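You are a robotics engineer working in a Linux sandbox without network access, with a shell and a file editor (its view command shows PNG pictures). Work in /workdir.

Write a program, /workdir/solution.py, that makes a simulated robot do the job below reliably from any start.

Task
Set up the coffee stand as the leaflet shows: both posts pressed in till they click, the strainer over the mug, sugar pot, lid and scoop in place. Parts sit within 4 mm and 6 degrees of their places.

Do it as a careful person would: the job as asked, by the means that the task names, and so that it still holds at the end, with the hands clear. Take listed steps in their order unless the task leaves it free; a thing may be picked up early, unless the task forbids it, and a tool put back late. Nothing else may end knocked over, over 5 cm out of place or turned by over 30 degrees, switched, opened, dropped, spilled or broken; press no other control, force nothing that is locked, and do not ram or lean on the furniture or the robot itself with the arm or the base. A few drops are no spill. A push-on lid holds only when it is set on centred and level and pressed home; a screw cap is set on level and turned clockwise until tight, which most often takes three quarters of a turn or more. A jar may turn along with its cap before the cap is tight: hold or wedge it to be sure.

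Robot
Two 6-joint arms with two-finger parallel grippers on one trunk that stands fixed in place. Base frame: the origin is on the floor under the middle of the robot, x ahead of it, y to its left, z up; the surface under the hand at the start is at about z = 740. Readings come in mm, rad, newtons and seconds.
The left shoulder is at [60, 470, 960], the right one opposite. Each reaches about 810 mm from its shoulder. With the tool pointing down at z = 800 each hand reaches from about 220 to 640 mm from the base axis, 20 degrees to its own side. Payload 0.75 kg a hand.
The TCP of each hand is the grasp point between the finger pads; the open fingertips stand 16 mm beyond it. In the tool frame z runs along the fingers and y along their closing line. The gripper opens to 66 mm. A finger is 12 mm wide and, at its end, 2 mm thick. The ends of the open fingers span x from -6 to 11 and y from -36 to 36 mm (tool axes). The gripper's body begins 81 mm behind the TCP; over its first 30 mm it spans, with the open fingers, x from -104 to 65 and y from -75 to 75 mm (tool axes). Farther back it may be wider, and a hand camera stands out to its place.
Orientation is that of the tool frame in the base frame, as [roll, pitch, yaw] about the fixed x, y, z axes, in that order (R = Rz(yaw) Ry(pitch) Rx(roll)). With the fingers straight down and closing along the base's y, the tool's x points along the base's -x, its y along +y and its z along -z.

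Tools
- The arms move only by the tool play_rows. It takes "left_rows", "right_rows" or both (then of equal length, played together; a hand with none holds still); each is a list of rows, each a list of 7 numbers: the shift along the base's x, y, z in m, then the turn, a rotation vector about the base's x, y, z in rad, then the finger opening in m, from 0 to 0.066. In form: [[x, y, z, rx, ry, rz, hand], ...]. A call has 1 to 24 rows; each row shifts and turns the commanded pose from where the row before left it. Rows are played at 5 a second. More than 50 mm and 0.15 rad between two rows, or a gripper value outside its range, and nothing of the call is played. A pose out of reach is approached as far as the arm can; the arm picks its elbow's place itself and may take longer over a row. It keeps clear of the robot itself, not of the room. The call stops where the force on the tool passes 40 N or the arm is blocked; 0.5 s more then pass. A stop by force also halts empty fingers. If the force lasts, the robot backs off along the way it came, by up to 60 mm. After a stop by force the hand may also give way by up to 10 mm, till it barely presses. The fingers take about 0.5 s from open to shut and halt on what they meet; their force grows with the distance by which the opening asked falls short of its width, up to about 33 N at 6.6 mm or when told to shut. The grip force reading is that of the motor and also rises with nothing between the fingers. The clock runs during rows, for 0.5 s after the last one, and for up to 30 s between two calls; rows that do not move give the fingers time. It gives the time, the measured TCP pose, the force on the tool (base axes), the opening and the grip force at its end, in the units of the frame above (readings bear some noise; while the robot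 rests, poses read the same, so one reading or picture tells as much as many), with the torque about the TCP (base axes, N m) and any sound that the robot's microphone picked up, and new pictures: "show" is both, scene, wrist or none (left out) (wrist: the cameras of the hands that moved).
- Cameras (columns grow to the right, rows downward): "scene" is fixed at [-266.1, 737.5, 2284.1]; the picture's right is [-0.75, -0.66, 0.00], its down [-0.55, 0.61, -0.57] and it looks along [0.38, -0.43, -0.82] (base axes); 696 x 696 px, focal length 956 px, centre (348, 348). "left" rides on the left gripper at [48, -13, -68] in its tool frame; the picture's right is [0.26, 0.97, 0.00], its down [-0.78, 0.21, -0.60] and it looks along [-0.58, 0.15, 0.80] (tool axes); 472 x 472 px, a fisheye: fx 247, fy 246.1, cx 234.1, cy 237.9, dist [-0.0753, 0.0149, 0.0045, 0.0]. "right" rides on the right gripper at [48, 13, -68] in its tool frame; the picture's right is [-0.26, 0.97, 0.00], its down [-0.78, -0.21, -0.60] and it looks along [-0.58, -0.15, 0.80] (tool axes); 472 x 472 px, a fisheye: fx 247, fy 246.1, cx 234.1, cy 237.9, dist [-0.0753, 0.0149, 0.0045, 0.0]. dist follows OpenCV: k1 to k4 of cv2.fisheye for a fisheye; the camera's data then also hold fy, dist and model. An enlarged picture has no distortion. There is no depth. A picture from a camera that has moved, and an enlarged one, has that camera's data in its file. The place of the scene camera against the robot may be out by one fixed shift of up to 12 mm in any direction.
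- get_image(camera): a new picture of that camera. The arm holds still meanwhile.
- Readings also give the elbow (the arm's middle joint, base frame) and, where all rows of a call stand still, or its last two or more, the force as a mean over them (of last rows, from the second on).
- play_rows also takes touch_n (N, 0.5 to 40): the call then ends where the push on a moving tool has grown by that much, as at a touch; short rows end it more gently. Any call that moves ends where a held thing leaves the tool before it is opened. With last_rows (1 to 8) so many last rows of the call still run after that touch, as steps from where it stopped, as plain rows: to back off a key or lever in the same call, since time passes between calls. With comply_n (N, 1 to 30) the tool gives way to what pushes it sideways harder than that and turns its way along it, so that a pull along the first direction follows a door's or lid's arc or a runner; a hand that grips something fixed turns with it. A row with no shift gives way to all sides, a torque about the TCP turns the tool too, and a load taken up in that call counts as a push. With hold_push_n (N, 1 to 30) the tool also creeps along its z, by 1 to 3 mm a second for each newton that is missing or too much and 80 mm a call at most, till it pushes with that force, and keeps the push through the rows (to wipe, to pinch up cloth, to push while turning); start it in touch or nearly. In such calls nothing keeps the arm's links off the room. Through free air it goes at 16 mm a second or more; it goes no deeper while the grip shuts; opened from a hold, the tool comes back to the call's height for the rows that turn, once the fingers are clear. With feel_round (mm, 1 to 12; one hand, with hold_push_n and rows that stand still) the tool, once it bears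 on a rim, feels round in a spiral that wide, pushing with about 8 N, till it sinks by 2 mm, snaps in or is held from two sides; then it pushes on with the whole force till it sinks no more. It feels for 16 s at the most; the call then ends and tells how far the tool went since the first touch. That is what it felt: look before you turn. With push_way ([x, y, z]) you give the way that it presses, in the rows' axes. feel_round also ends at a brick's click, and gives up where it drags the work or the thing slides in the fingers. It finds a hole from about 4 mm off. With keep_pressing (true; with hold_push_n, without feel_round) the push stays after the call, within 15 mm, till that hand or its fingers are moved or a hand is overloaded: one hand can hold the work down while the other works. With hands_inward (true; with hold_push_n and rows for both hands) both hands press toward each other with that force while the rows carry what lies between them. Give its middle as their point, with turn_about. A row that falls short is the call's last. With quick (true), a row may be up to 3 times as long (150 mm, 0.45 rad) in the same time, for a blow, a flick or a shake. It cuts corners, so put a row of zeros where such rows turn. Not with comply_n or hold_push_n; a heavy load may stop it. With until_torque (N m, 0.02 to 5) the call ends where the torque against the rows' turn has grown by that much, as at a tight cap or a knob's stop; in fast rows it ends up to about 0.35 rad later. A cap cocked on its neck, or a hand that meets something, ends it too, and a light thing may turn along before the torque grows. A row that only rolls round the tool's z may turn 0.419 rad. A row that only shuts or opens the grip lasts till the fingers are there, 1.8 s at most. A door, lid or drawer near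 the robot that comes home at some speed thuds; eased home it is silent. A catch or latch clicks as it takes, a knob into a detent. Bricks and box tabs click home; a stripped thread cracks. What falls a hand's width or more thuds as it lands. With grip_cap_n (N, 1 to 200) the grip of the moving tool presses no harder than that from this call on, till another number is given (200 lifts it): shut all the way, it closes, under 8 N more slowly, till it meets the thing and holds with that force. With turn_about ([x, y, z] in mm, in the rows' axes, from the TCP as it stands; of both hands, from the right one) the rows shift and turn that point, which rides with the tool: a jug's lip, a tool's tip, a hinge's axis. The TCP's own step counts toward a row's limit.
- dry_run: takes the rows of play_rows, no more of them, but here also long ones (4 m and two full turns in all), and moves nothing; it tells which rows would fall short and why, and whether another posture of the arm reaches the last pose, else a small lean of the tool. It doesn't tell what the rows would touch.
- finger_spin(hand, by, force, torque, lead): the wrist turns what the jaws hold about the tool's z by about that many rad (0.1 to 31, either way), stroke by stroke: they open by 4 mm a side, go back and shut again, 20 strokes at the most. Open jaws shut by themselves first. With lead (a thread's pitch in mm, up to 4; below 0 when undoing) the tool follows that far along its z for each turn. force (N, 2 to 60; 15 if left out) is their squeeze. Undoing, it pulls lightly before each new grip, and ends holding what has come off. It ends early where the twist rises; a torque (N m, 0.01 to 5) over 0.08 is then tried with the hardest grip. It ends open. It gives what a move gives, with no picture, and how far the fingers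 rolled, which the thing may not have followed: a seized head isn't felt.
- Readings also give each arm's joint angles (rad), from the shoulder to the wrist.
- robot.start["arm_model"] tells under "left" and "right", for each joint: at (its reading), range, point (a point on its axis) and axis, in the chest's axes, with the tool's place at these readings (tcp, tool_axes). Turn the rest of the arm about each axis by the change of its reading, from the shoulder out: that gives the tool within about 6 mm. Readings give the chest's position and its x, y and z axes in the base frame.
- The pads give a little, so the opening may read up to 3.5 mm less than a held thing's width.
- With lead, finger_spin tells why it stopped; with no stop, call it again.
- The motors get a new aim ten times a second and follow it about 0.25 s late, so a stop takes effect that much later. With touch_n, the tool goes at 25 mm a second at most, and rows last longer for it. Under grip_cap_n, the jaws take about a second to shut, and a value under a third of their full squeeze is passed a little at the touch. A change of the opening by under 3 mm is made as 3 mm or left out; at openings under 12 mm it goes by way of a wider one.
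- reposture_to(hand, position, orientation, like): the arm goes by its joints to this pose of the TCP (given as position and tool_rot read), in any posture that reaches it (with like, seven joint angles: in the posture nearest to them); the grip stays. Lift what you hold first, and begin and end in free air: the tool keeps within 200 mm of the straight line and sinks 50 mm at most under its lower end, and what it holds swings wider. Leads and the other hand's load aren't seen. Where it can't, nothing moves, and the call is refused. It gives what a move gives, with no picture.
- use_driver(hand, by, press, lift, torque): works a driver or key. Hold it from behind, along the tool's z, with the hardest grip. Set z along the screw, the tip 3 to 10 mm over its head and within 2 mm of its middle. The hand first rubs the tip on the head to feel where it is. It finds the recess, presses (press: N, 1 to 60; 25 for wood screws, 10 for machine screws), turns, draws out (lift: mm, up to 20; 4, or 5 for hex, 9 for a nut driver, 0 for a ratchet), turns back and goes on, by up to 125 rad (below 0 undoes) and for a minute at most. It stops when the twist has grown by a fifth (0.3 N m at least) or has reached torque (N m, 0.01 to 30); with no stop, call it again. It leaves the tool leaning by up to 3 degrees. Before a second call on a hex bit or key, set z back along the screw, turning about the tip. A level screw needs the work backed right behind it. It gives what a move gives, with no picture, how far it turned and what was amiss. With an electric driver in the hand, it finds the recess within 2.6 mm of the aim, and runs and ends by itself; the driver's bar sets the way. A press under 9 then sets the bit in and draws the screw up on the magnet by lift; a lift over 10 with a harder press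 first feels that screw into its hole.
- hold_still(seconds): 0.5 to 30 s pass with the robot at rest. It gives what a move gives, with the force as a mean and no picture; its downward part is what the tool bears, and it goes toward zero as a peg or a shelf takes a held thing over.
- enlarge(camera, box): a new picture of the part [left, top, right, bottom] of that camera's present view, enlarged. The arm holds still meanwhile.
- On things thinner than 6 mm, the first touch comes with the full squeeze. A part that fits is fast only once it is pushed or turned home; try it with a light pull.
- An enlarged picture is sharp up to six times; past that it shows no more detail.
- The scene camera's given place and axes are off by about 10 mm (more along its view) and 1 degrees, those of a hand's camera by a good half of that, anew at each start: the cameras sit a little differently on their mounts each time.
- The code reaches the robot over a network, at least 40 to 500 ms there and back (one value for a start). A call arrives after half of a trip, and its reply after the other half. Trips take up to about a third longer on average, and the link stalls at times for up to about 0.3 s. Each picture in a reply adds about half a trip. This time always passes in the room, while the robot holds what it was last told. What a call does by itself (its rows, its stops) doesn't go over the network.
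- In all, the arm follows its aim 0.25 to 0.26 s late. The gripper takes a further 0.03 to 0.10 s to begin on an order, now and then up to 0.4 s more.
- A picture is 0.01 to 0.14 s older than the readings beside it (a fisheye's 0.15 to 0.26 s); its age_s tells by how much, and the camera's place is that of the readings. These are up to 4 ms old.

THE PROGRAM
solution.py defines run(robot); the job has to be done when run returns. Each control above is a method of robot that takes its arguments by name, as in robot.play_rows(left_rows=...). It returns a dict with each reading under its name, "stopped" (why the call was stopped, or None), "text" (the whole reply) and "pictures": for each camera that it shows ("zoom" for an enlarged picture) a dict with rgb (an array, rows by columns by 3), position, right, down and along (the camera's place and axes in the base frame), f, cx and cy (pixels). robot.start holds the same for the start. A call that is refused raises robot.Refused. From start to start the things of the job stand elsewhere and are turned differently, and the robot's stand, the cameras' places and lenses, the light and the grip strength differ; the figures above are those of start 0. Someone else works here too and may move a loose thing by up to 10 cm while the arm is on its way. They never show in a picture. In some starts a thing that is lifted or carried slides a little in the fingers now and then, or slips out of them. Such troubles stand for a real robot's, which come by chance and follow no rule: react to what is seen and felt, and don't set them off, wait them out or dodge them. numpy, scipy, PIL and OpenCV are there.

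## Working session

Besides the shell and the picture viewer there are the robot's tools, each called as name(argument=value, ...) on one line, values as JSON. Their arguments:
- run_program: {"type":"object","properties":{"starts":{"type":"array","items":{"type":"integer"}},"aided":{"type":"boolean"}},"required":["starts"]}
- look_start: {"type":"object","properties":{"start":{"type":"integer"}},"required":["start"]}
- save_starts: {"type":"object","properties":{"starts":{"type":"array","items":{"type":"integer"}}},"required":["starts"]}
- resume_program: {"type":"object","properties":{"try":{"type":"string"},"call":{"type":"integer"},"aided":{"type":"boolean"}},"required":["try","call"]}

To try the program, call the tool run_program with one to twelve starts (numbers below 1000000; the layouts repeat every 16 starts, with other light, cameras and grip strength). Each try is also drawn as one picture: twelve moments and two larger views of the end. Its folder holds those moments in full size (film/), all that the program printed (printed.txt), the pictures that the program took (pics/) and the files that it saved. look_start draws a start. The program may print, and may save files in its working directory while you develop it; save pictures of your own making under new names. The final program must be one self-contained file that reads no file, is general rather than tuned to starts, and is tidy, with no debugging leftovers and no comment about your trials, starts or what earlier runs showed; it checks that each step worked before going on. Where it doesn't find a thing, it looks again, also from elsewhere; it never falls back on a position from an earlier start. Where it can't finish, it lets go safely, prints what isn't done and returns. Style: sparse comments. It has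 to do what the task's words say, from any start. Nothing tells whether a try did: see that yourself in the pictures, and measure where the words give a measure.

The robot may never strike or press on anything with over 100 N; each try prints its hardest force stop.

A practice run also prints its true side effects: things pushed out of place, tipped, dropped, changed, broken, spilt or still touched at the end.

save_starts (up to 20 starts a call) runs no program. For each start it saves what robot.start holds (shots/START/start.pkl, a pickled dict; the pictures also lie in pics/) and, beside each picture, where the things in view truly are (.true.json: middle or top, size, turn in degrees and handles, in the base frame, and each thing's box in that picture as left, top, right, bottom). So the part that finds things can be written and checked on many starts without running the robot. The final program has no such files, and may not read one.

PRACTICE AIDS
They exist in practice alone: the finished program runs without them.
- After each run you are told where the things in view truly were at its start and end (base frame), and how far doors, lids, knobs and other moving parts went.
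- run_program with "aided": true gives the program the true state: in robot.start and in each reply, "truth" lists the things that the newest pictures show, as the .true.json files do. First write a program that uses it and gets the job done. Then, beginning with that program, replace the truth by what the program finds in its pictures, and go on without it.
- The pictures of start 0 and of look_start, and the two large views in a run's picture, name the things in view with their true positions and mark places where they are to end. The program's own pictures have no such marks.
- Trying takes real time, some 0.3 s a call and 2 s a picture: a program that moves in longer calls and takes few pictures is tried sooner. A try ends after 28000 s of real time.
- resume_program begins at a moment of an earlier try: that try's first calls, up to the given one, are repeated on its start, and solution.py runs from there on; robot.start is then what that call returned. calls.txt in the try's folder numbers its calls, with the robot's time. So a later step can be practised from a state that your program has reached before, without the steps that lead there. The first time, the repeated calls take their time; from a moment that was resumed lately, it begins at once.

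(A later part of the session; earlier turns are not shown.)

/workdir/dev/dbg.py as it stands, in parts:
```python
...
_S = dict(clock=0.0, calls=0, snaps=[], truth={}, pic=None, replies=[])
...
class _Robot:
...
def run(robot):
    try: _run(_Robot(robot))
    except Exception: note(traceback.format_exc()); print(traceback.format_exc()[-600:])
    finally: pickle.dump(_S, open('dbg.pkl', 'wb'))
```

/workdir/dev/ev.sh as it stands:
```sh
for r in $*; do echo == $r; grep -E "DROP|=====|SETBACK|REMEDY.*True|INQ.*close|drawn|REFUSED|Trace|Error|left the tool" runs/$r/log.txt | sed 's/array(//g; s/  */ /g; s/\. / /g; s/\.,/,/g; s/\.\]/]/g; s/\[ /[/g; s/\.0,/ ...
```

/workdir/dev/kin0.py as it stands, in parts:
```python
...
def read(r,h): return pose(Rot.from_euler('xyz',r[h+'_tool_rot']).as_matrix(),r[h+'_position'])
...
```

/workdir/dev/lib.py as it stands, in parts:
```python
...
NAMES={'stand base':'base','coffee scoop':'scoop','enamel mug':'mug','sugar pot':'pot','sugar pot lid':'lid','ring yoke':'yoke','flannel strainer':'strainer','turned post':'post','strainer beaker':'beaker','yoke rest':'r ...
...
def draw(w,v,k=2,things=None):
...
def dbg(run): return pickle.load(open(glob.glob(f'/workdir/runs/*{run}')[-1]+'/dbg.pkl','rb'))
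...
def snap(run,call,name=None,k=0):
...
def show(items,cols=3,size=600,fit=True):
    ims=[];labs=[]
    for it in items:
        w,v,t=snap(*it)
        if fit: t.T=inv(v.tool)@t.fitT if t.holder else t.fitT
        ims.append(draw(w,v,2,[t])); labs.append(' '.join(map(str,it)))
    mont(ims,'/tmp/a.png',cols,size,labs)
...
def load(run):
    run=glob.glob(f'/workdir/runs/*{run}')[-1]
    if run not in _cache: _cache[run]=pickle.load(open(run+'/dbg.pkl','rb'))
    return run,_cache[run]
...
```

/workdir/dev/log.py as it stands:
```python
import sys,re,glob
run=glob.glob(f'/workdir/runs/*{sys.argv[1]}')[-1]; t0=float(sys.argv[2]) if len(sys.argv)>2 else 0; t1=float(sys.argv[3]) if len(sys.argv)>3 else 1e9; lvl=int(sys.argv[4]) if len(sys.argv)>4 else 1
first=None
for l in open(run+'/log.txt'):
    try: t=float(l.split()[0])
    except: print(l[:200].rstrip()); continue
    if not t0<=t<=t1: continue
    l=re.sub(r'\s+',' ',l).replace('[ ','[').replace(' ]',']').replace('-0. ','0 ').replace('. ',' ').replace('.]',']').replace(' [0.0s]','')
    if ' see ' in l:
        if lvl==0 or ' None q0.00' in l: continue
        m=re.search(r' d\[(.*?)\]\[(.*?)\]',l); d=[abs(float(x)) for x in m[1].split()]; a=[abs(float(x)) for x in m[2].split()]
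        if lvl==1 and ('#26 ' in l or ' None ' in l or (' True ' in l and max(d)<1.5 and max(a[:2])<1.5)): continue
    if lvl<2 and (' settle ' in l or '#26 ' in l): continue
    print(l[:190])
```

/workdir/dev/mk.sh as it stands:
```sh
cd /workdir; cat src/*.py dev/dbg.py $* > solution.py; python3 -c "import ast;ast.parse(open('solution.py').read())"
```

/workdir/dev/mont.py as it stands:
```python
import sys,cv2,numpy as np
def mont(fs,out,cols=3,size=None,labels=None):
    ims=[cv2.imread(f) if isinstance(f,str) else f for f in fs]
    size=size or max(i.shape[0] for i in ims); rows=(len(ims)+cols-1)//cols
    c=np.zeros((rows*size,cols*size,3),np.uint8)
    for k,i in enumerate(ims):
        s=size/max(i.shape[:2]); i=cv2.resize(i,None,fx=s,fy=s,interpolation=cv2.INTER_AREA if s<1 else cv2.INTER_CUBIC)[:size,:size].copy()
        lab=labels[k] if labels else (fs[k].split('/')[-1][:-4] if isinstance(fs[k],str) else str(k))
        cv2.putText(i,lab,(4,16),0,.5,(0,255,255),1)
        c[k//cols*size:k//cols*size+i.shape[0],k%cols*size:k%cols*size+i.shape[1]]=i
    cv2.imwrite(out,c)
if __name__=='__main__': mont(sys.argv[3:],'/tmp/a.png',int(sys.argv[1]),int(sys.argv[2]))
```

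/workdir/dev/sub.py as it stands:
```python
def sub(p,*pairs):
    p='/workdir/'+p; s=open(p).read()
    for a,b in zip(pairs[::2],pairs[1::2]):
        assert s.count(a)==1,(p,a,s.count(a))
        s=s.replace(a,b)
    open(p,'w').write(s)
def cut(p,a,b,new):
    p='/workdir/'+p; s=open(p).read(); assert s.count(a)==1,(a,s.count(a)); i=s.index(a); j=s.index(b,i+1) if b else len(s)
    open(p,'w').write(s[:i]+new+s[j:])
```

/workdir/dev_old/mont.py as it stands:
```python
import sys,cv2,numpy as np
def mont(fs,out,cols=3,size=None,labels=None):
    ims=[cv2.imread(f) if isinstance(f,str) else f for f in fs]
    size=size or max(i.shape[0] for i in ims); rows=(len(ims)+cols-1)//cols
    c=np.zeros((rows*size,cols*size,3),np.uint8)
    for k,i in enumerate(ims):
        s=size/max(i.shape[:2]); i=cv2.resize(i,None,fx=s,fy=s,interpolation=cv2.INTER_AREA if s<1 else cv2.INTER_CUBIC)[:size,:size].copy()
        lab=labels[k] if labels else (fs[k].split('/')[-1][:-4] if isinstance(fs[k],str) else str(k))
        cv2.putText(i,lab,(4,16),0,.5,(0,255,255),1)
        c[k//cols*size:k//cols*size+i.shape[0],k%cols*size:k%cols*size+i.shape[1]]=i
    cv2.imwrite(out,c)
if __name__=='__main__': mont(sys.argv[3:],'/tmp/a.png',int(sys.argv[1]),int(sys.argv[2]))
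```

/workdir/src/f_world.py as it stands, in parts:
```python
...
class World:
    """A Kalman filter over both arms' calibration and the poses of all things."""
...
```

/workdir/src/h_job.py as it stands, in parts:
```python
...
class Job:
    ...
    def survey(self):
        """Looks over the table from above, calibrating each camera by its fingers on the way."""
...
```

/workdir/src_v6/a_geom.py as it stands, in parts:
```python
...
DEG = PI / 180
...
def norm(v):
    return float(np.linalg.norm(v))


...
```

```bash
cd /workdir && cat > /tmp/moves.py <<'E'
exec(open('/workdir/dev/lib.py').read())
for run in sorted(glob.glob('/workdir/runs/01*')):
    try: S=pickle.load(open(run+'/dbg.pkl','rb'))
    except Exception as e: continue
    last={}; touched=set(); out=[]
    log=open(run+'/log.txt').read().split('\n')
    firstgrip=[l for l in log if 'grip 0 ' in l]
    for i,(n,k,r,p) in enumerate(S['replies']):
        for x in r.get('truth') or []:
            nm=NAMES.get(x['name'],x['name'])
            if nm=='post': continue
            c=np.array(x['centre'])
            if nm in last and nm not in touched and norm(c-last[nm][0])>8:
                if abs(c[2]-last[nm][0][2])<2: out.append(f"{nm} {norm(c-last[nm][0]):.0f}mm t{last[nm][1]:.0f}-{r['clock']:.0f}")
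                else: touched.add(nm)
            last[nm]=(c,r['clock'])
    print(run[-11:],out,[l[:60] for l in log if 'elsewhere' in l or 'not where' in l][:2], [l.split()[0] for l in firstgrip][:4])
E
python3 /tmp/moves.py | cut -c1-330
```

```text
Traceback (most recent call last):
  File "/tmp/moves.py", line 16, in <module>
    last[nm]=(c,r['clock'])
                ~^^^^^^^^^
KeyError: 'clock'
```

```bash
cd /workdir && sed -i "s/    for i,(n,k,r,p) in enumerate(S\['replies'\]):/    clock=0\n    for i,(n,k,r,p) in enumerate(S['replies']):\n        clock=r.get('clock',clock); r['clock']=clock/" /tmp/moves.py && python3 /tmp/moves.py | cut -c1-330
```

```text
/011_start1 [] [] ['82.3', '141.0', '322.9', '374.6']
011_start14 ['pot 78mm t124-126'] [' 130.7 #70 the pot lies elsewhere'] ['80.6', '149.9', '225.9', '276.7']
011_start15 [] [' 494.5 #269 the post_a lies elsewhere'] ['91.0', '154.7', '209.7', '310.2']
/011_start9 ['mug 56mm t74-78', 'base 15mm t222-226'] ['  77.8 #32 the mug lies elsewhere', ' 863.7 #428 the post_a lies elsewhere'] ['98.5', '164.0', '378.7', '796.9']
012_start16 [] [] ['82.1', '129.9', '312.1', '370.4']
012_start26 [] [] ['79.9', '145.4', '204.5', '250.9']
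012_start27 [] [' 147.5 #75 SETBACK the pot is not where it was', ' 324.0 #167 SETBACK the lid is not where it was'] ['81.3', '141.8', '194.6', '263.9']
012_start31 [] [] ['83.3', '138.5', '197.5', '269.9']
/013_start1 [] [] ['86.0', '135.8', '187.3', '225.8']
/013_start2 [] [] ['85.5', '142.1', '195.6', '257.3']
/013_start3 [] [] ['92.1', '139.5', '207.5', '261.1']
/013_start4 [] [] ['90.0', '137.9', '190.8', '239.7']
014_start12 [] [' 298.9 #151 SETBACK the scoop is not where it was', ' 374.9 #173 SETBACK the scoop is not where it was'] ['82.6', '126.7', '177.9', '238.9']
/014_start3 ['lid 25mm t289-294'] [] ['87.3', '137.5', '214.1', '271.0']
/014_start5 [] [' 556.1 #311 SETBACK the strainer lies elsewhere', ' 561.3 #314 SETBACK the strainer lies elsewhere'] ['83.2', '131.7', '182.1', '239.4']
/014_start8 ['pot 76mm t130-133', 'scoop 82mm t309-315'] [' 138.9 #65 SETBACK the pot lies elsewhere'] ['88.2', '162.8', '210.3', '285.0']
/015_start0 [] ['  93.8 #38 SETBACK the mug is not where it was', ' 142.3 #58 SETBACK the pot is not where it was'] ['88.0', '136.6', '207.5', '305.4']
/015_start6 ['block 12mm t865-869', 'block 11mm t870-873', 'block 13mm t1164-1166', 'block 9mm t1329-1332', 'block 8mm t1768-1772', 'block 11mm t1775-1779'] ['  97.7 #40 SETBACK the mug is not where it was', ' 111.4 #47 SETBACK the mug lies elsewhere'] ['91.5', '133.7', '198.3', '243.1']
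/015_start7 ['pot 84mm t142-146'] ['  92.5 #39 SETBACK the mug is not where it was', ' 146.0 #57 SETBACK the pot lies elsewhere'] ['86.8', '166.2', '211.9', '265.0']
/015_start9 [] [' 103.0 #41 SETBACK the mug is not where it was', ' 131.2 #52 SETBACK the mug lies elsewhere'] ['95.6', '152.3', '200.6', '232.1']
016_start10 ['strainer 13mm t222-226', 'beaker 16mm t222-226'] ['  88.1 #40 SETBACK the mug is not where it was', ' 225.9 #96 SETBACK the pot is not where it was'] ['80.3', '178.2', '219.5', '280.9']
016_start11 [] ['  94.8 #44 SETBACK the mug is not where it was', ' 290.1 #118 SETBACK the pot lies elsewhere'] ['82.0', '206.4', '254.1', '308.5']
016_start13 [] [' 100.6 #41 SETBACK the mug is not where it was', ' 198.5 #66 SETBACK the pot is not where it was'] ['93.7', '191.3', '260.5', '326.6']
016_start14 ['scoop 114mm t394-396'] ['  88.7 #39 SETBACK the mug is not where it was', ' 225.9 #99 SETBACK the pot is not where it was'] ['82.5', '174.9', '216.4', '278.7']
```

```bash
cd /workdir && sh dev/ev.sh 016_start11 | grep -v INQ | cut -c1-170; grep "see scoop " runs/016_start11/log.txt | tail -22 | sed 's/  */ /g' | cut -c1-190
```

```text
== 016_start11
 94.8 #44 DROP mug 4 of 5 [504.3 196.1 803.5]
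 94.8 #44 SETBACK the mug gone
 156.0 #59 DROP found mug ([506, 196, 785]), [0, -0, 1]), 'base') [([510, 205, 786], 0)]
 227.6 #86 ===== mug
 290.1 #118 SETBACK the pot lies elsewhere
 328.1 #140 DROP pot 2 of 4 [393.4 210.2 783.1]
 328.1 #140 SETBACK the pot gone
 348.1 #149 DROP found pot ([393, 210, 780]), [0, 0, 1]), 'base') [([395, 221, 781], 0)]
 348.1 #149 ===== pot
 405.1 #177 SETBACK the lid lies elsewhere
 437.3 #196 DROP lid 3 of 6 [392.8 208.6 825 ]
 437.3 #196 SETBACK the lid gone
 453.8 #204 DROP found lid ([392, 211, 812]), [-0, -0, 1]), 'pot') [([395, 221, 811], 0)]
 453.8 #204 ===== lid
 501.2 #225 DROP scoop 1 of 2 [382.9 158.7 822.1]
 501.2 #225 SETBACK the scoop gone
 521.4 #233 DROP found scoop ([385, 162, 798]), [0.1, 0.1, 1 ]), 'base') [([389, 171, 800], 6)]
 578.5 #261 ===== scoop
 607.5 #277 DROP post_b 7 of 17 [576.6 264 1021 ]
 607.5 #277 SETBACK the post_b gone
 620.9 #284 DROP found post_b ([957, 360, 751]), [0, 1, -0]), None) [([957, 380, 750], 91), ([594, 364, 828], 13)]
 620.9 #284 REMEDY open_route post_b True [3.8s]
 620.9 #284 ===== post_b no hand can bring the post_b there
 658.2 #287 SETBACK the post_a gone
 690.0 #296 DROP found post_a ([592, 351, 829]), [-0.2, -0 , 1 ]), None) [([957, 380, 750], 91), ([594, 364, 828], 13)]
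 735.1 #315 DROP post_a 4 of 6 [447.8 185.5 853.8]
 735.1 #315 SETBACK the post_a gone
 750.4 #323 DROP found post_a ([432, 274, 765]), [1 , 0 , -0.3]), None) [([957, 380, 750], 91), ([435, 285, 765], 105)]
 822.1 #362 ===== post_a
 837.0 #368 ===== post_b no hand can bring the post_b there
 871.1 #376 ===== post_b no hand can bring the post_b there
 348.1 #148 see scoop p148 True q0.99 c40 d[ 0.6 1.8 -1.5][ 0.1 -0. 0.1] err[ -6.6 -12.8 -0.3] true[502.0, -41.0, 746.0] yaw-144/-145 tilt90/90
 409.4 #179 see scoop p179 True q1.00 c28 d[0.9 0.6 1. ][-0. -0. 0.2] err[ -6.8 -12.5 0.2] true[502.0, -41.0, 746.0] yaw-144/-145 tilt90/90
 444.1 #200 see scoop p200 True q0.98 c17 d[-1.2 0.3 -1.3][ 0.1 0. -0.1] err[ -7. -12. -0.4] true[502.0, -41.0, 746.0] yaw-144/-145 tilt90/90
 453.8 #203 see scoop p203 True q0.99 c39 d[-0.2 -0.2 0.4][ 0. 0. -0.] err[ -7.2 -12.1 -0. ] true[502.0, -41.0, 746.0] yaw-144/-145 tilt90/90
 471.9 #207 see scoop p207 True q1.00 c140 d[ 3.8 -1.4 4.9][-0.1 -0.2 -0.1] err[ -5.8 -12.8 0.7] true[502.0, -41.0, 746.0] yaw-144/-145 tilt90/90
 474.9 #209 see scoop p209 True q0.97 c219 d[ 1. -0.5 -0.7][ 0.1 0. -0. ] err[ -5.1 -13.3 0.2] true[502.0, -41.0, 746.0] yaw-144/-145 tilt90/90
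 479.7 #212 see scoop p212 True q0.84 c235 d[ 0.1 -0.5 0. ][ 0.1 0. -0. ] err[ -4.9 -14. 0.3] true[502.0, -41.0, 746.0] yaw-144/-145 tilt90/90
 521.4 #233 see scoop p233 True q0.81 c174 d[ 0.1 -0.6 -0.2][ 0.3 0. -0. ] err[ -3.8 -10.2 -1.7] true[389.0, 171.0, 800.0] yaw165/165 tilt6/6
 521.4 #233 see scoop p230 True q0.97 c183 d[-0.3 0.8 0. ][-0.4 0.1 0.1] err[-3.9 -9.1 -1.8] true[389.0, 171.0, 800.0] yaw165/165 tilt6/6
 543.2 #236 see scoop p236 True q0.92 c100 d[-0.2 -0.5 0.1][ 0.6 -0.2 0.1] err[ -4.5 -10.4 -1.3] true[389.0, 171.0, 800.0] yaw165/165 tilt6/5
 546.2 #238 see scoop p238 True q0.94 c153 d[ 0.7 -1.1 0.2][-0. -0.3 -0. ] err[ -4.4 -11.1 -1.3] true[389.0, 171.0, 800.0] yaw165/165 tilt6/5
 551.0 #241 see scoop p241 True q0.91 c222 d[ 0.3 -0.5 0. ][0. 0. 0.1] err[ -4.1 -11.4 -1.4] true[389.0, 171.0, 800.0] yaw165/165 tilt6/5
 578.5 #261 see scoop p261 True q0.98 c93 d[0.1 0.1 0. ][ 0.3 -0. -0.1] err[ -4. -10.7 -0.9] true[386.0, 168.0, 800.0] yaw175/174 tilt0/1
 742.0 #319 see scoop p319 True q0.80 c18 d[ 0.2 0.3 -0.1][-0.1 0.1 0. ] err[-4. -9.5 -0.3] true[386.0, 168.0, 800.0] yaw175/174 tilt0/0
 750.4 #322 see scoop p322 True q0.94 c13 d[-0.2 0.1 -0.2][-0. -0.1 0.2] err[-4.4 -9.6 -0.7] true[386.0, 168.0, 800.0] yaw175/174 tilt0/0
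 765.7 #325 see scoop p325 True q0.95 c23 d[-0.1 0.2 -1. ][-0.2 0. -0.3] err[-4. -9.8 -0.5] true[386.0, 168.0, 800.0] yaw175/174 tilt0/0
 827.2 #364 see scoop p364 True q0.91 c33 d[ 0.2 -0.3 -0. ][ 0.1 0.1 -0. ] err[-5.4 -8.7 -0.7] true[386.0, 168.0, 800.0] yaw175/174 tilt0/0
 837.0 #368 see scoop p368 False q0.03 c59 d[-0. -0. -0.2][ 0.1 -0.1 -0. ] err[-5.6 -8.8 -0.9] true[386.0, 168.0, 800.0] yaw175/174 tilt0/0
 861.6 #372 see scoop p372 True q0.92 c33 d[-0. -0.1 -0. ][ 0. -0. 0.] err[-5.4 -8.9 -0.8] true[386.0, 168.0, 800.0] yaw175/174 tilt0/0
 871.1 #376 see scoop p376 False q0.05 c60 d[-0. -0. -0.1][ 0.1 -0.1 0. ] err[-5.5 -9. -0.9] true[386.0, 168.0, 800.0] yaw175/174 tilt0/0
 895.6 #380 see scoop p380 True q0.90 c33 d[ 0. -0. -0.1][0. 0. 0.1] err[-5.1 -8.8 -0.8] true[386.0, 168.0, 800.0] yaw175/174 tilt0/0
 905.5 #384 see scoop p384 True q0.89 c46 d[ 6.5 -2.7 -0.1][-0.2 1. 0.7] err[ 11.8 -14.2 0. ] true[386.0, 168.0, 800.0] yaw175/174 tilt0/1
```

```bash
cd /workdir && export OMP_NUM_THREADS=1 OPENBLAS_NUM_THREADS=1 && python3 dev/log.py 016_start11 826 910 2 | grep -E "see (base|scoop|mug|pot)" | cut -c1-190; cat > /tmp/t.py <<'E'
exec(open('/workdir/dev/lib.py').read())
ims=[]
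for c in (368,384):
    w,v,t=snap('016_start11',c,'scoop'); ims.append(draw(w,v,2,[t,w.base,w.pot,w.mug]))
mont(ims,'/tmp/a.png',2,750,['368','384'])
E
python3 /tmp/t.py
```

```text
 827.2 #364 see base p364 True q0.98 c164 d[0.9 0.1 -0.1][0 0.2 -0.3] err[-5.6 -10.9 -0.1] true[474.0, 197.0, 752.0] yaw175/175 tilt0/0 
 827.2 #364 see mug p364 True q0.64 c188 d[0 -1.1 -0.1][-0.4 0.1 -1.3] err[-5 -10.7 -0.7] true[510.0, 203.0, 786.0] yaw175/175 tilt0/1 
 827.2 #364 see pot p364 None q0.98 c4 d[0 0 0][0 0 0] err[-4.2 -11.5 -0.3] true[395.0, 222.0, 781.0] yaw107/61 tilt0/1 
 827.2 #364 see scoop p364 True q0.91 c33 d[0.2 -0.3 -0][0.1 0.1 -0] err[-5.4 -8.7 -0.7] true[386.0, 168.0, 800.0] yaw175/174 tilt0/0 
 837.0 #368 see base p368 False q0.38 c143 d[0 0 0.1][0.1 -0.1 -0] err[-5.6 -10.9 0] true[474.0, 197.0, 752.0] yaw175/175 tilt0/0 
 837.0 #368 see mug p368 False q0.28 c15 d[0 0 0.2][0.1 -0.1 -0] err[-5.1 -10.8 -0.5] true[510.0, 203.0, 786.0] yaw175/175 tilt0/1 
 837.0 #368 see scoop p368 False q0.03 c59 d[0 0 -0.2][0.1 -0.1 -0] err[-5.6 -8.8 -0.9] true[386.0, 168.0, 800.0] yaw175/174 tilt0/0 
 861.6 #372 see base p372 True q0.99 c159 d[-0.1 -0.2 -0.4][-0.1 0.1 -0] err[-5.5 -10.9 -0.1] true[474.0, 197.0, 752.0] yaw175/175 tilt0/0 
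 861.6 #372 see mug p372 True q0.65 c186 d[0 -0.3 0][-0.4 0.1 -0.1] err[-4.8 -10.9 -0.7] true[510.0, 203.0, 786.0] yaw175/175 tilt0/0 
 861.6 #372 see pot p372 None q0.91 c1 d[0 0 0][0 0 0] err[-4.1 -11.4 -0.4] true[395.0, 222.0, 781.0] yaw107/61 tilt0/1 
 861.6 #372 see scoop p372 True q0.92 c33 d[0 -0.1 -0][0 0 0] err[-5.4 -8.9 -0.8] true[386.0, 168.0, 800.0] yaw175/174 tilt0/0 
 871.1 #376 see base p376 False q0.38 c145 d[0 0 0.1][0.1 -0.1 0] err[-5.5 -10.9 0] true[474.0, 197.0, 752.0] yaw175/175 tilt0/0 
 871.1 #376 see mug p376 False q0.47 c80 d[0 0 0.1][0.1 -0.1 0] err[-4.9 -11 -0.6] true[510.0, 203.0, 786.0] yaw175/175 tilt0/0 
 871.1 #376 see scoop p376 False q0.05 c60 d[0 0 -0.1][0.1 -0.1 0] err[-5.5 -9 -0.9] true[386.0, 168.0, 800.0] yaw175/174 tilt0/0 
 895.6 #380 see base p380 True q0.98 c165 d[0.4 0.1 -0.2][-0.1 0.1 -0] err[-5.2 -10.8 -0.1] true[474.0, 197.0, 752.0] yaw175/174 tilt0/0 
 895.6 #380 see mug p380 True q0.67 c185 d[-0.1 -0.2 0][-0.2 0.1 -0.1] err[-4.6 -10.9 -0.7] true[510.0, 203.0, 786.0] yaw175/174 tilt0/0 
 895.6 #380 see scoop p380 True q0.90 c33 d[0 0 -0.1][0 0 0.1] err[-5.1 -8.8 -0.8] true[386.0, 168.0, 800.0] yaw175/174 tilt0/0 
 905.5 #384 see base p384 True q0.64 c148 d[20.3 -7.8 9.4][0.4 -1.4 -2.1] err[3.4 -16.4 1.1] true[474.0, 197.0, 752.0] yaw175/173 tilt0/0 
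 905.5 #384 see mug p384 True q0.68 c78 d[0.8 -1.7 -0.5][0 0.9 0] err[5 -18.9 0.4] true[510.0, 203.0, 786.0] yaw175/173 tilt0/1 
 905.5 #384 see scoop p384 True q0.89 c46 d[6.5 -2.7 -0.1][-0.2 1 0.7] err[11.8 -14.2 0] true[386.0, 168.0, 800.0] yaw175/174 tilt0/1 
```

View /tmp/a.png

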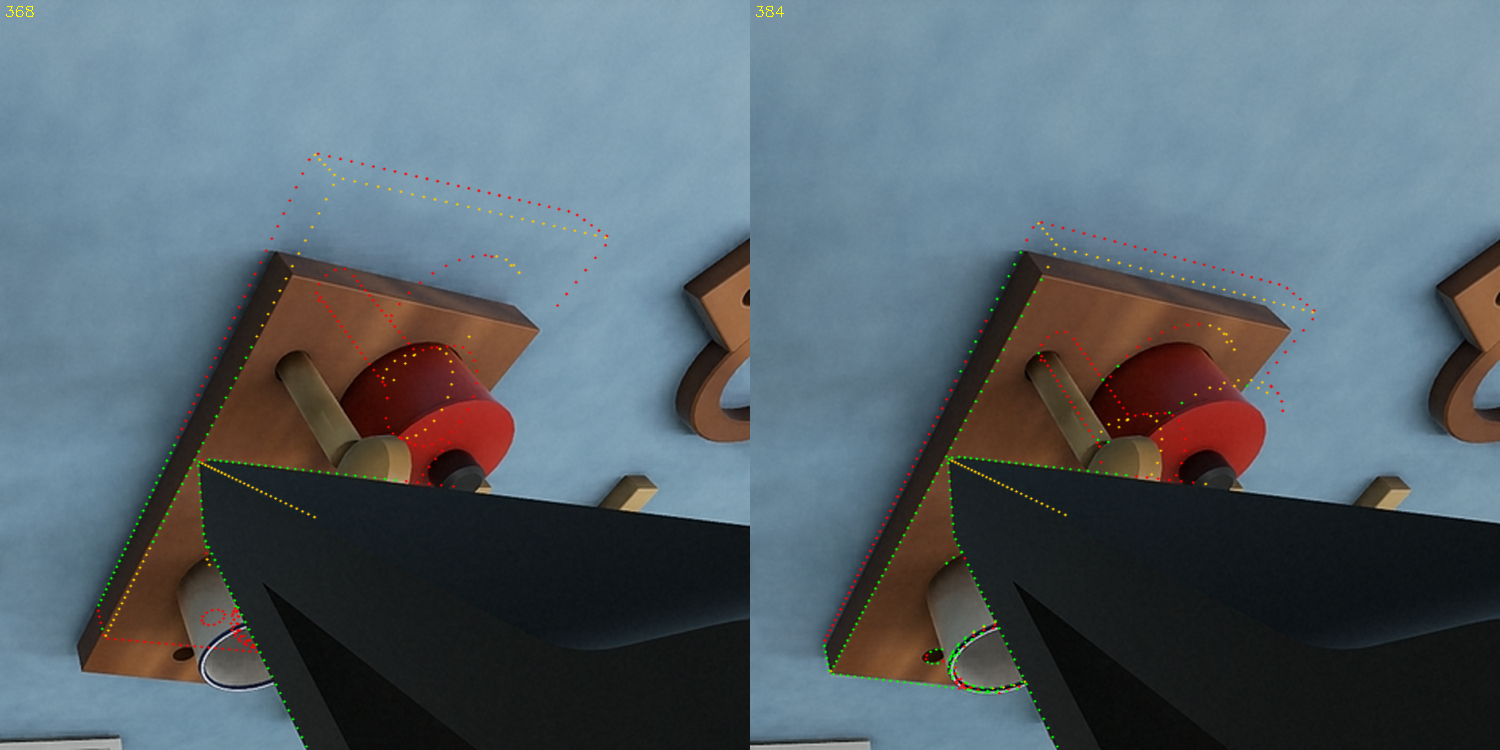

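```bash
cd /workdir && export OMP_NUM_THREADS=1 OPENBLAS_NUM_THREADS=1 && grep -E " #2[0-9] " runs/016_start11/log.txt | grep -v "None q0.00" | sed 's/  */ /g' | cut -c1-175; cat > /tmp/t.py <<'E'
exec(open('/workdir/dev/lib.py').read())
run,S=load('016_start11'); last=None
for s in S['snaps']:
    a=s[7]['arms']; o=np.r_[a[0][0],a[1][0]]/DEG
    if last is None or np.abs(o-last).max()>.35: print(s[0],s[1],s[2],o.round(1),(np.sqrt(np.diag(s[7]['P'])[12:18])/DEG).round(2)); last=o
E
python3 /tmp/t.py
```

```text
 39.6 #26 see base p9 True q1.00 c106 d[ 0.8 1. -0.1][0.2 0.1 0.1] err[-35.8 3.1 -0.1] true[473.0, 197.0, 752.0] yaw175/167 tilt0/0
 39.6 #26 see base p9 True q1.00 c106 d[ 0.8 1. -0.1][0.2 0.1 0.1] err[-35.8 3.1 -0.1] true[473.0, 197.0, 752.0] yaw175/167 tilt0/0
 39.6 #26 see base p6 True q0.98 c81 d[ -8.6 -36. 0.5][-1.6 0.7 -0.1] err[-3. 5.6 -0.4] true[473.0, 197.0, 752.0] yaw175/175 tilt0/0
 39.6 #26 see base p12 True q1.00 c131 d[6.2 0.5 4.4][ 0.7 -0.2 0.1] err[ 2.1 -1.9 0. ] true[473.0, 197.0, 752.0] yaw175/176 tilt0/0
 39.6 #26 see base p14 True q0.97 c97 d[0.7 0.1 1.2][ 0.3 -0.1 -0.1] err[ 1.7 -3.7 0.2] true[473.0, 197.0, 752.0] yaw175/175 tilt0/0
 39.6 #26 see base p23 True q0.91 c16 d[ 0.9 -0.8 -1.6][ 0.8 2.6 -4. ] err[-0.7 -7.1 -0. ] true[473.0, 197.0, 752.0] yaw175/175 tilt0/0
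 39.6 #26 see base p25 True q0.73 c64 d[-3.3 1.4 -0.5][ 0.2 -0.2 0.1] err[-1.9 -8.9 -0.1] true[473.0, 197.0, 752.0] yaw175/175 tilt0/0
 39.6 #26 find base True [1.8s]
 39.6 #26 see block p6 True q0.75 c86 d[ 1.5 -0. -1.9][0. 0.2 0. ] err[ 1.5 -6.2 0.1] true[593.0, 379.0, 751.0] yaw-69/111 tilt0/0
 39.6 #26 see block p6 True q0.75 c86 d[ 1.5 -0. -1.9][0. 0.2 0. ] err[ 1.5 -6.2 0.1] true[593.0, 379.0, 751.0] yaw-69/111 tilt0/0
 39.6 #26 see block p9 True q0.74 c105 d[-0.2 -1.5 0.2][ 0.1 -0.1 -0. ] err[ 1.2 -8.1 0. ] true[593.0, 379.0, 751.0] yaw-69/111 tilt0/0
 39.6 #26 see block p12 True q0.68 c81 d[-0.6 -0.2 -1.2][0. 0. 0.] err[ 0.3 -8.7 -0.5] true[593.0, 379.0, 751.0] yaw-69/111 tilt0/0
 39.6 #26 see block p14 True q1.00 c15 d[ 0. -0.1 0.4][-0.1 0. 0. ] 
 39.6 #26 find block True [2.0s]
 39.6 #26 seated post_a [0.13, 0.84, 0.82]
 39.6 #26 seated post_b [0.13, 0.82]
 39.6 #26 see yoke p6 True q0.95 c87 d[ 0.4 0.1 -1.3][ 0.6 -0.9 0.1] err[ 1.3 -5.5 -4.6] true[369.0, 406.0, 746.0] yaw61/61 tilt0/4
 39.6 #26 see yoke p6 True q0.95 c87 d[ 0.4 0.1 -1.3][ 0.6 -0.9 0.1] err[ 1.3 -5.5 -4.6] true[369.0, 406.0, 746.0] yaw61/61 tilt0/4
 39.6 #26 see yoke p9 True q0.79 c106 d[-1.6 -0.8 4.8][-0.9 2.6 -0.5] err[ 0. -6.2 0.1] true[369.0, 406.0, 746.0] yaw61/61 tilt0/1
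 39.6 #26 see yoke p12 True q0.90 c45 d[ 0. -0.1 -1. ][ 0.1 0.3 -0.2] err[-0.1 -6.4 -0.8] true[369.0, 406.0, 746.0] yaw61/60 tilt0/1
 39.6 #26 see yoke p14 True q0.95 c98 d[ 0.6 -0.3 0.4][0.2 0.2 0.1] err[ 0.1 -6.8 -0.8] true[369.0, 406.0, 746.0] yaw61/61 tilt0/1
 39.6 #26 find yoke True [0.6s]
 39.6 #26 see strainer p23 True q0.99 c85 d[ 1.5 0.2 -3. ][0.7 0.2 0.1] err[12.7 -9.4 0.3] true[530.0, -160.0, 796.0] yaw0/-1 tilt0/0
 39.6 #26 see strainer p23 True q0.99 c85 d[ 1.5 0.2 -3. ][0.7 0.2 0.1] err[12.7 -9.4 0.3] true[530.0, -160.0, 796.0] yaw0/-1 tilt0/0
 39.6 #26 see strainer p20 True q0.94 c41 d[ 3.4 -0.3 -2.4][-0.2 -0.1 -0.1] err[ 14.1 -12.6 -0.1] true[530.0, -160.0, 796.0] yaw0/-1 tilt0/0
 39.6 #26 see strainer p25 True q0.80 c51 d[ 1.5 -2.7 7.2][-0.7 -0.8 -0.1] err[ 17.3 -14.3 0.6] true[530.0, -160.0, 796.0] yaw0/-1 tilt0/0
 39.6 #26 find strainer True [2.2s]
 39.6 #26 see pot p20 True q0.98 c33 d[-3.4 -3.8 6.9][-0.1 0.2 -0.1] err[ 17. -19. -0.1] true[613.0, -190.0, 763.0] yaw-88/2 tilt0/0
 39.6 #26 see pot p20 True q0.98 c33 d[-3.4 -3.8 6.9][-0.1 0.2 -0.1] err[ 17. -19. -0.1] true[613.0, -190.0, 763.0] yaw-88/2 tilt0/0
 39.6 #26 see pot p23 True q0.98 c34 d[-0.2 0.8 -0.5][-0. -0. 1.1] err[ 16.9 -18.4 -0.2] true[613.0, -190.0, 763.0] yaw-88/3 tilt0/0
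 39.6 #26 see pot p25 None q0.94 c5 d[ 0. -0. 0.2][ 0. 0. -0.] err[ 16.9 -18.4 0. ] true[613.0, -190.0, 763.0] yaw-88/3 tilt0/0
 39.6 #26 find pot True [0.7s]
 39.6 #26 see lid p17 True q0.95 c44 d[-0.6 -0. 0.5][ 0. 0.1 -0. ] err[ 13.1 -21.3 -0. ] true[651.0, -355.0, 753.0] yaw-42/-0 tilt0/0
 39.6 #26 see lid p17 True q0.95 c44 d[-0.6 -0. 0.5][ 0. 0.1 -0. ] err[ 13.1 -21.3 -0. ] true[651.0, -355.0, 753.0] yaw-42/-0 tilt0/0
 39.6 #26 see lid p20 True q0.98 c38 d[-1.2 1.1 -0. ][-0.1 -0. -0. ] err[ 11.6 -20.6 -0.1] true[651.0, -355.0, 753.0] yaw-42/-0 tilt0/0
 39.6 #26 see lid p23 True q0.92 c46 d[-0.2 0.1 -0.2][ 0. -0. 0.] err[ 11.3 -20.5 -0.2] true[651.0, -355.0, 753.0] yaw-42/0 tilt0/0
 39.6 #26 see lid p25 None q0.99 c10 d[ 0. -0. 0.2][-0. 0. 0.] err[ 11.3 -20.5 0. ] true[651.0, -355.0, 753.0] yaw-42/0 tilt0/0
 39.6 #26 find lid True [0.6s]
 39.6 #26 see mug p12 True q0.57 c112 d[0.2 0.3 0.8][ 0. -0. -0.1] err[-4.7 -5.7 -0. ] true[326.0, 7.0, 768.0] yaw13/12 tilt0/0
 39.6 #26 see mug p12 True q0.57 c112 d[0.2 0.3 0.8][ 0. -0. -0.1] err[-4.7 -5.7 -0. ] true[326.0, 7.0, 768.0] yaw13/12 tilt0/0
 39.6 #26 see mug p14 False q0.43 c63 d[0. 0. 0.][0. 0. 0.] err[-4.7 -5.7 0. ] true[326.0, 7.0, 768.0] yaw13/12 tilt0/0
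 39.6 #26 see mug p23 False q0.09 c67 d[0. 0. 0.][0. 0. 0.] err[-4.7 -5.7 0. ] true[326.0, 7.0, 768.0] yaw13/12 tilt0/0
 39.6 #26 see mug p25 False q0.07 c53 d[0. 0. 0.][0. 0. 0.] err[-4.7 -5.7 0. ] true[326.0, 7.0, 768.0] yaw13/12 tilt0/0
 39.6 #26 find mug True [5.5s]
 39.6 #26 see rest p6 True q0.94 c40 d[-1. 0.1 1.9][-0. -0.1 -0. ] err[ 0.5 -6.1 -0. ] true[465.0, 350.0, 746.0] yaw-90/89 tilt0/0
 39.6 #26 see rest p6 True q0.94 c40 d[-1. 0.1 1.9][-0. -0.1 -0. ] err[ 0.5 -6.1 -0. ] true[465.0, 350.0, 746.0] yaw-90/89 tilt0/0
 39.6 #26 see rest p9 True q0.94 c58 d[-0.9 -0.9 0.4][ 0. -0. -0.1] err[-0.6 -7. 0.1] true[465.0, 350.0, 746.0] yaw-90/89 tilt0/0
 39.6 #26 see rest p12 True q0.99 c60 d[-0. -0.1 -0.3][ 0. -0. -0.] err[-0.7 -7.2 -0.1] true[465.0, 350.0, 746.0] yaw-90/89 tilt0/0
 39.6 #26 see rest p14 True q0.99 c42 d[ 0.3 -0.2 0.3][0. 0. 0.] err[-0.5 -7.3 0. ] true[465.0, 350.0, 746.0] yaw-90/89 tilt0/0
 39.6 #26 find rest True [0.7s]
 39.6 #26 see scoop p23 True q0.96 c40 d[ 0. 0. -0.1][-0.1 -0. -0. ] err[ 20.7 -14.9 0. ] true[502.0, -41.0, 746.0] yaw-144/-146 tilt90/90
 39.6 #26 see scoop p23 True q0.96 c40 d[ 0. 0. -0.1][-0.1 -0. -0. ] err[ 20.7 -14.9 0. ] true[502.0, -41.0, 746.0] yaw-144/-146 tilt90/90
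 39.6 #26 see scoop p12 False q0.03 c13 d[0. 0. 0.][0. 0. 0.] err[ 20.7 -14.9 0. ] true[502.0, -41.0, 746.0] yaw-144/-146 tilt90/90
 39.6 #26 see scoop p14 False q0.47 c41 d[0. 0. 0.][0. 0. 0.] err[ 20.7 -14.9 0. ] true[502.0, -41.0, 746.0] yaw-144/-146 tilt90/90
 39.6 #26 see scoop p25 True q0.97 c43 d[0.8 0.6 0.5][-0. -0. 0.1] err[ 21.3 -14.5 0.3] true[502.0, -41.0, 746.0] yaw-144/-145 tilt90/90
 39.6 #26 find scoop True [1.4s]
 39.6 #26 PLAN mug left cost0.0 w55.5 gc0.0 lean0>0 to base[504.1 185.2 757.3] [1.4s]
 68.2 #28 see scoop p28 None q0.01 c8 d[ 0. 0. -0.3][-0. 0. -0.] err[ 21.3 -14.5 0. ] true[502.0, -41.0, 746.0] yaw-144/-145 tilt90/90
 68.2 #29 see mug p29 True q0.90 c507 d[-0. -3.8 -0.1][0.2 0.2 0.4] err[-4.7 -8.7 0. ] true[326.0, 7.0, 768.0] yaw13/12 tilt0/0
9 base left [0. 0. 0. 0. 0. 0. 0. 0. 0. 0. 0. 0.] [1.  0.9 0.9 2.  2.  2.2]
6 base left [-0.2 -0.7 -0.4  3.7  2.7  0.5  0.   0.   0.   0.   0.   0. ] [1.  0.9 0.9 2.  2.  2.2]
12 base left [-1.1 -0.2 -1.6  2.7  2.7  8.   0.   0.   0.   0.   0.   0. ] [1.  0.9 0.9 2.  2.  2.2]
14 base left [-1.   0.5 -2.1  3.4  2.4  8.4  0.   0.   0.   0.   0.   0. ] [1.  0.9 0.9 2.  2.  2.2]
25 base right [-0.5  0.3 -1.8  3.6  2.1  8.3  0.5 -0.4 -0.3 -2.2 -0.9 -3.1] [0.79 0.75 0.81 0.77 1.27 1.15]
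6 block left [-0.3  0.3 -1.8  3.6  2.1  8.3  0.3 -0.4 -0.6 -2.2 -0.4 -3.1] [0.69 0.49 0.75 0.43 0.88 0.92]
6 strainer left [-0.4  0.3 -1.8  3.8  2.2  8.1  0.2  0.1 -0.2 -1.9 -1.5 -3. ] [0.64 0.44 0.71 0.4  0.7  0.84]
25 strainer right [-0.3  0.3 -1.8  3.8  2.2  8.1 -0.3 -0.1 -0.2 -1.6 -1.1 -3.7] [0.46 0.37 0.63 0.35 0.51 0.52]
20 pot right [-0.4  0.3 -1.8  3.8  2.2  8.1 -1.4  0.   0.1 -0.7 -1.8 -4.7] [0.29 0.33 0.58 0.23 0.46 0.35]
31 mug left [-0.4  0.1 -1.4  3.8  2.   8.1 -1.7 -0.1  0.2 -0.5 -1.8 -5. ] [0.19 0.27 0.46 0.17 0.38 0.25]
74 mug left [-0.5 -0.  -1.   3.7  2.   7.9 -1.6 -0.1  0.2 -0.5 -1.8 -5. ] [0.17 0.28 0.45 0.19 0.36 0.26]
86 base left [-0.6 -0.2 -0.8  3.9  1.6  7.8 -1.6 -0.1  0.2 -0.5 -1.8 -5. ] [0.17 0.28 0.45 0.19 0.36 0.26]
92 pot right [-0.3 -0.2 -0.8  3.9  1.5  7.8 -1.8  0.2 -0.1 -0.5 -1.6 -4.9] [0.14 0.24 0.43 0.18 0.34 0.25]
134 pot left [-0.2 -0.2 -1.   4.1  1.   7.8 -1.8 -0.1 -0.2 -0.5 -1.6 -4.9] [0.13 0.21 0.39 0.2  0.31 0.29]
145 block left [-0.3  0.1 -1.1  4.1  1.3  7.7 -1.8 -0.1 -0.2 -0.5 -1.6 -4.9] [0.13 0.21 0.39 0.2  0.31 0.29]
194 pot left [-0.3  0.  -1.   3.7  1.5  7.5 -1.8  0.   0.  -0.5 -1.5 -4.9] [0.13 0.2  0.36 0.22 0.29 0.34]
200 post_a left [-0.4 -0.1 -1.   4.   1.4  7.4 -1.8  0.   0.  -0.5 -1.5 -4.9] [0.13 0.2  0.36 0.22 0.29 0.34]
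221 scoop left [-0.2 -0.1 -0.8  3.8  1.1  7.6 -1.8  0.   0.  -0.5 -1.5 -4.9] [0.13 0.2  0.36 0.22 0.29 0.34]
270 post_b left [-0.2 -0.1 -0.4  4.   1.   7.8 -1.8  0.   0.  -0.5 -1.5 -4.9] [0.13 0.2  0.36 0.22 0.29 0.34]
311 post_a left [-0.2  0.1 -0.3  4.   0.6  7.6 -1.8  0.   0.  -0.5 -1.5 -4.9] [0.13 0.19 0.36 0.22 0.29 0.34]
319 strainer left [-0.2 -0.3 -0.3  3.9  0.7  7.6 -1.8  0.   0.  -0.5 -1.5 -4.9] [0.13 0.19 0.36 0.22 0.29 0.34]
384 mug right [-0.3 -0.3 -0.3  4.1  0.8  7.7 -1.5  0.3  0.3  0.4 -1.4 -5.5] [0.15 0.23 0.38 0.24 0.32 0.38]
```

```bash
cd /workdir && export OMP_NUM_THREADS=1 OPENBLAS_NUM_THREADS=1 && cat > /tmp/t.py <<'E'
exec(open('/workdir/dev/lib.py').read())
show([('016_start11',23,'base'),('016_start11',25,'base'),('016_start11',14,'base')],3,600)
E
python3 /tmp/t.py; ls dev; cat dev/t_survey.py 2>/dev/null
```

```text
base.py
bundle.py
dbg.py
drop.py
e1.py
e2.py
e3.py
e4.py
e5.py
e6.py
e7.py
ev.sh
fing.py
fitshape.py
fric.py
kin0.py
lib.py
log.py
mk.sh
mont.py
noise.py
plans.sh
rect.py
shapefit.py
shapes0.py
sol_012.py
sol_013.py
sub.py
t_fall.py
t_hand.py
t_hand2.py
t_hand3.py
t_mug.py
t_plan.py
t_refit.py
t_survey.py
t_way.py
t_why.py
exec(open('/workdir/dev/lib.py').read())
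def survey(s):
    recs=survey_file(s)[0]; arms=mkarms(s); w=World(arms); V=[mkview(arms,r) for r in recs]
    for a in arms: balance_white(a,[v for v in V if v.arm is a and v.tag=='s'])
    for v in V: v.develop()
    t=time.time(); fq=[w.sight_fingers(v) for v in V if v.tag=='f']; S=[v for v in V if v.tag=='s']
    w.find_all(S)
    print(s,f'{time.time()-t:.0f}s',np.round(fq,2),compare(w,truths(s)),'\n    ',' '.join(f'{t.name[:4]}{t.worth:.2f}' for t in w.things if hasattr(t,'worth')),flush=True)
    return w,V
if __name__=='__main__':
    for s in map(int,sys.argv[1:]): w,V=survey(s)
```

View /tmp/a.png

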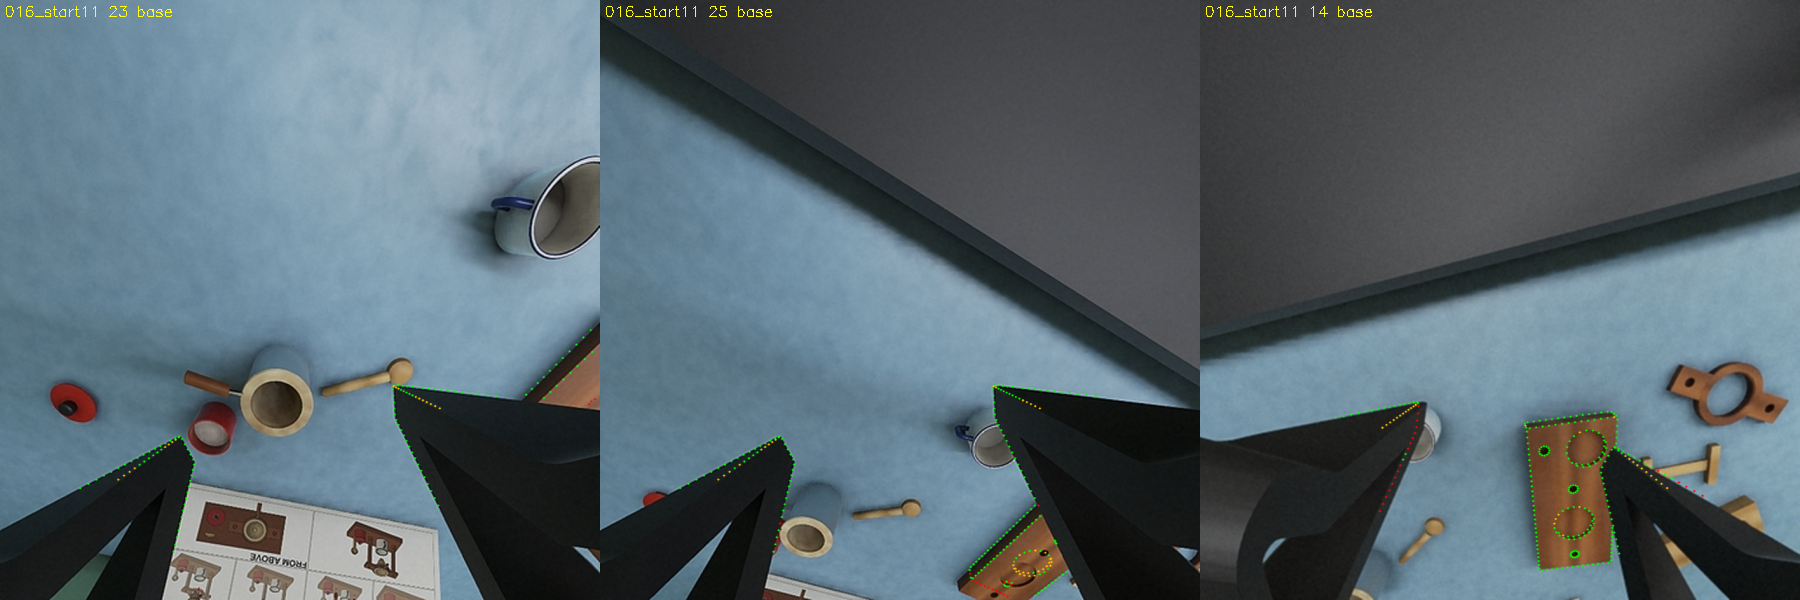

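```bash
cd /workdir && python3 - <<'E'
exec(open('/workdir/dev/sub.py').read())
sub('dev/dbg.py',"    try: _run(_Robot(robot))\n","    _S['start'] = {a: ({c: {x: y for x, y in p.items() if x != 'rgb'} for c, p in b.items()} if a == 'pictures' else b) for a, b in robot.start.items()}\n    try: _run(_Robot(robot))\n")
E
cat > dev/only_survey.py <<'E'


World.find_all = lambda w, views: None
_run = lambda robot: Job(robot).survey()
E
sh dev/mk.sh dev/only_survey.py
```

```text
(no output)
```

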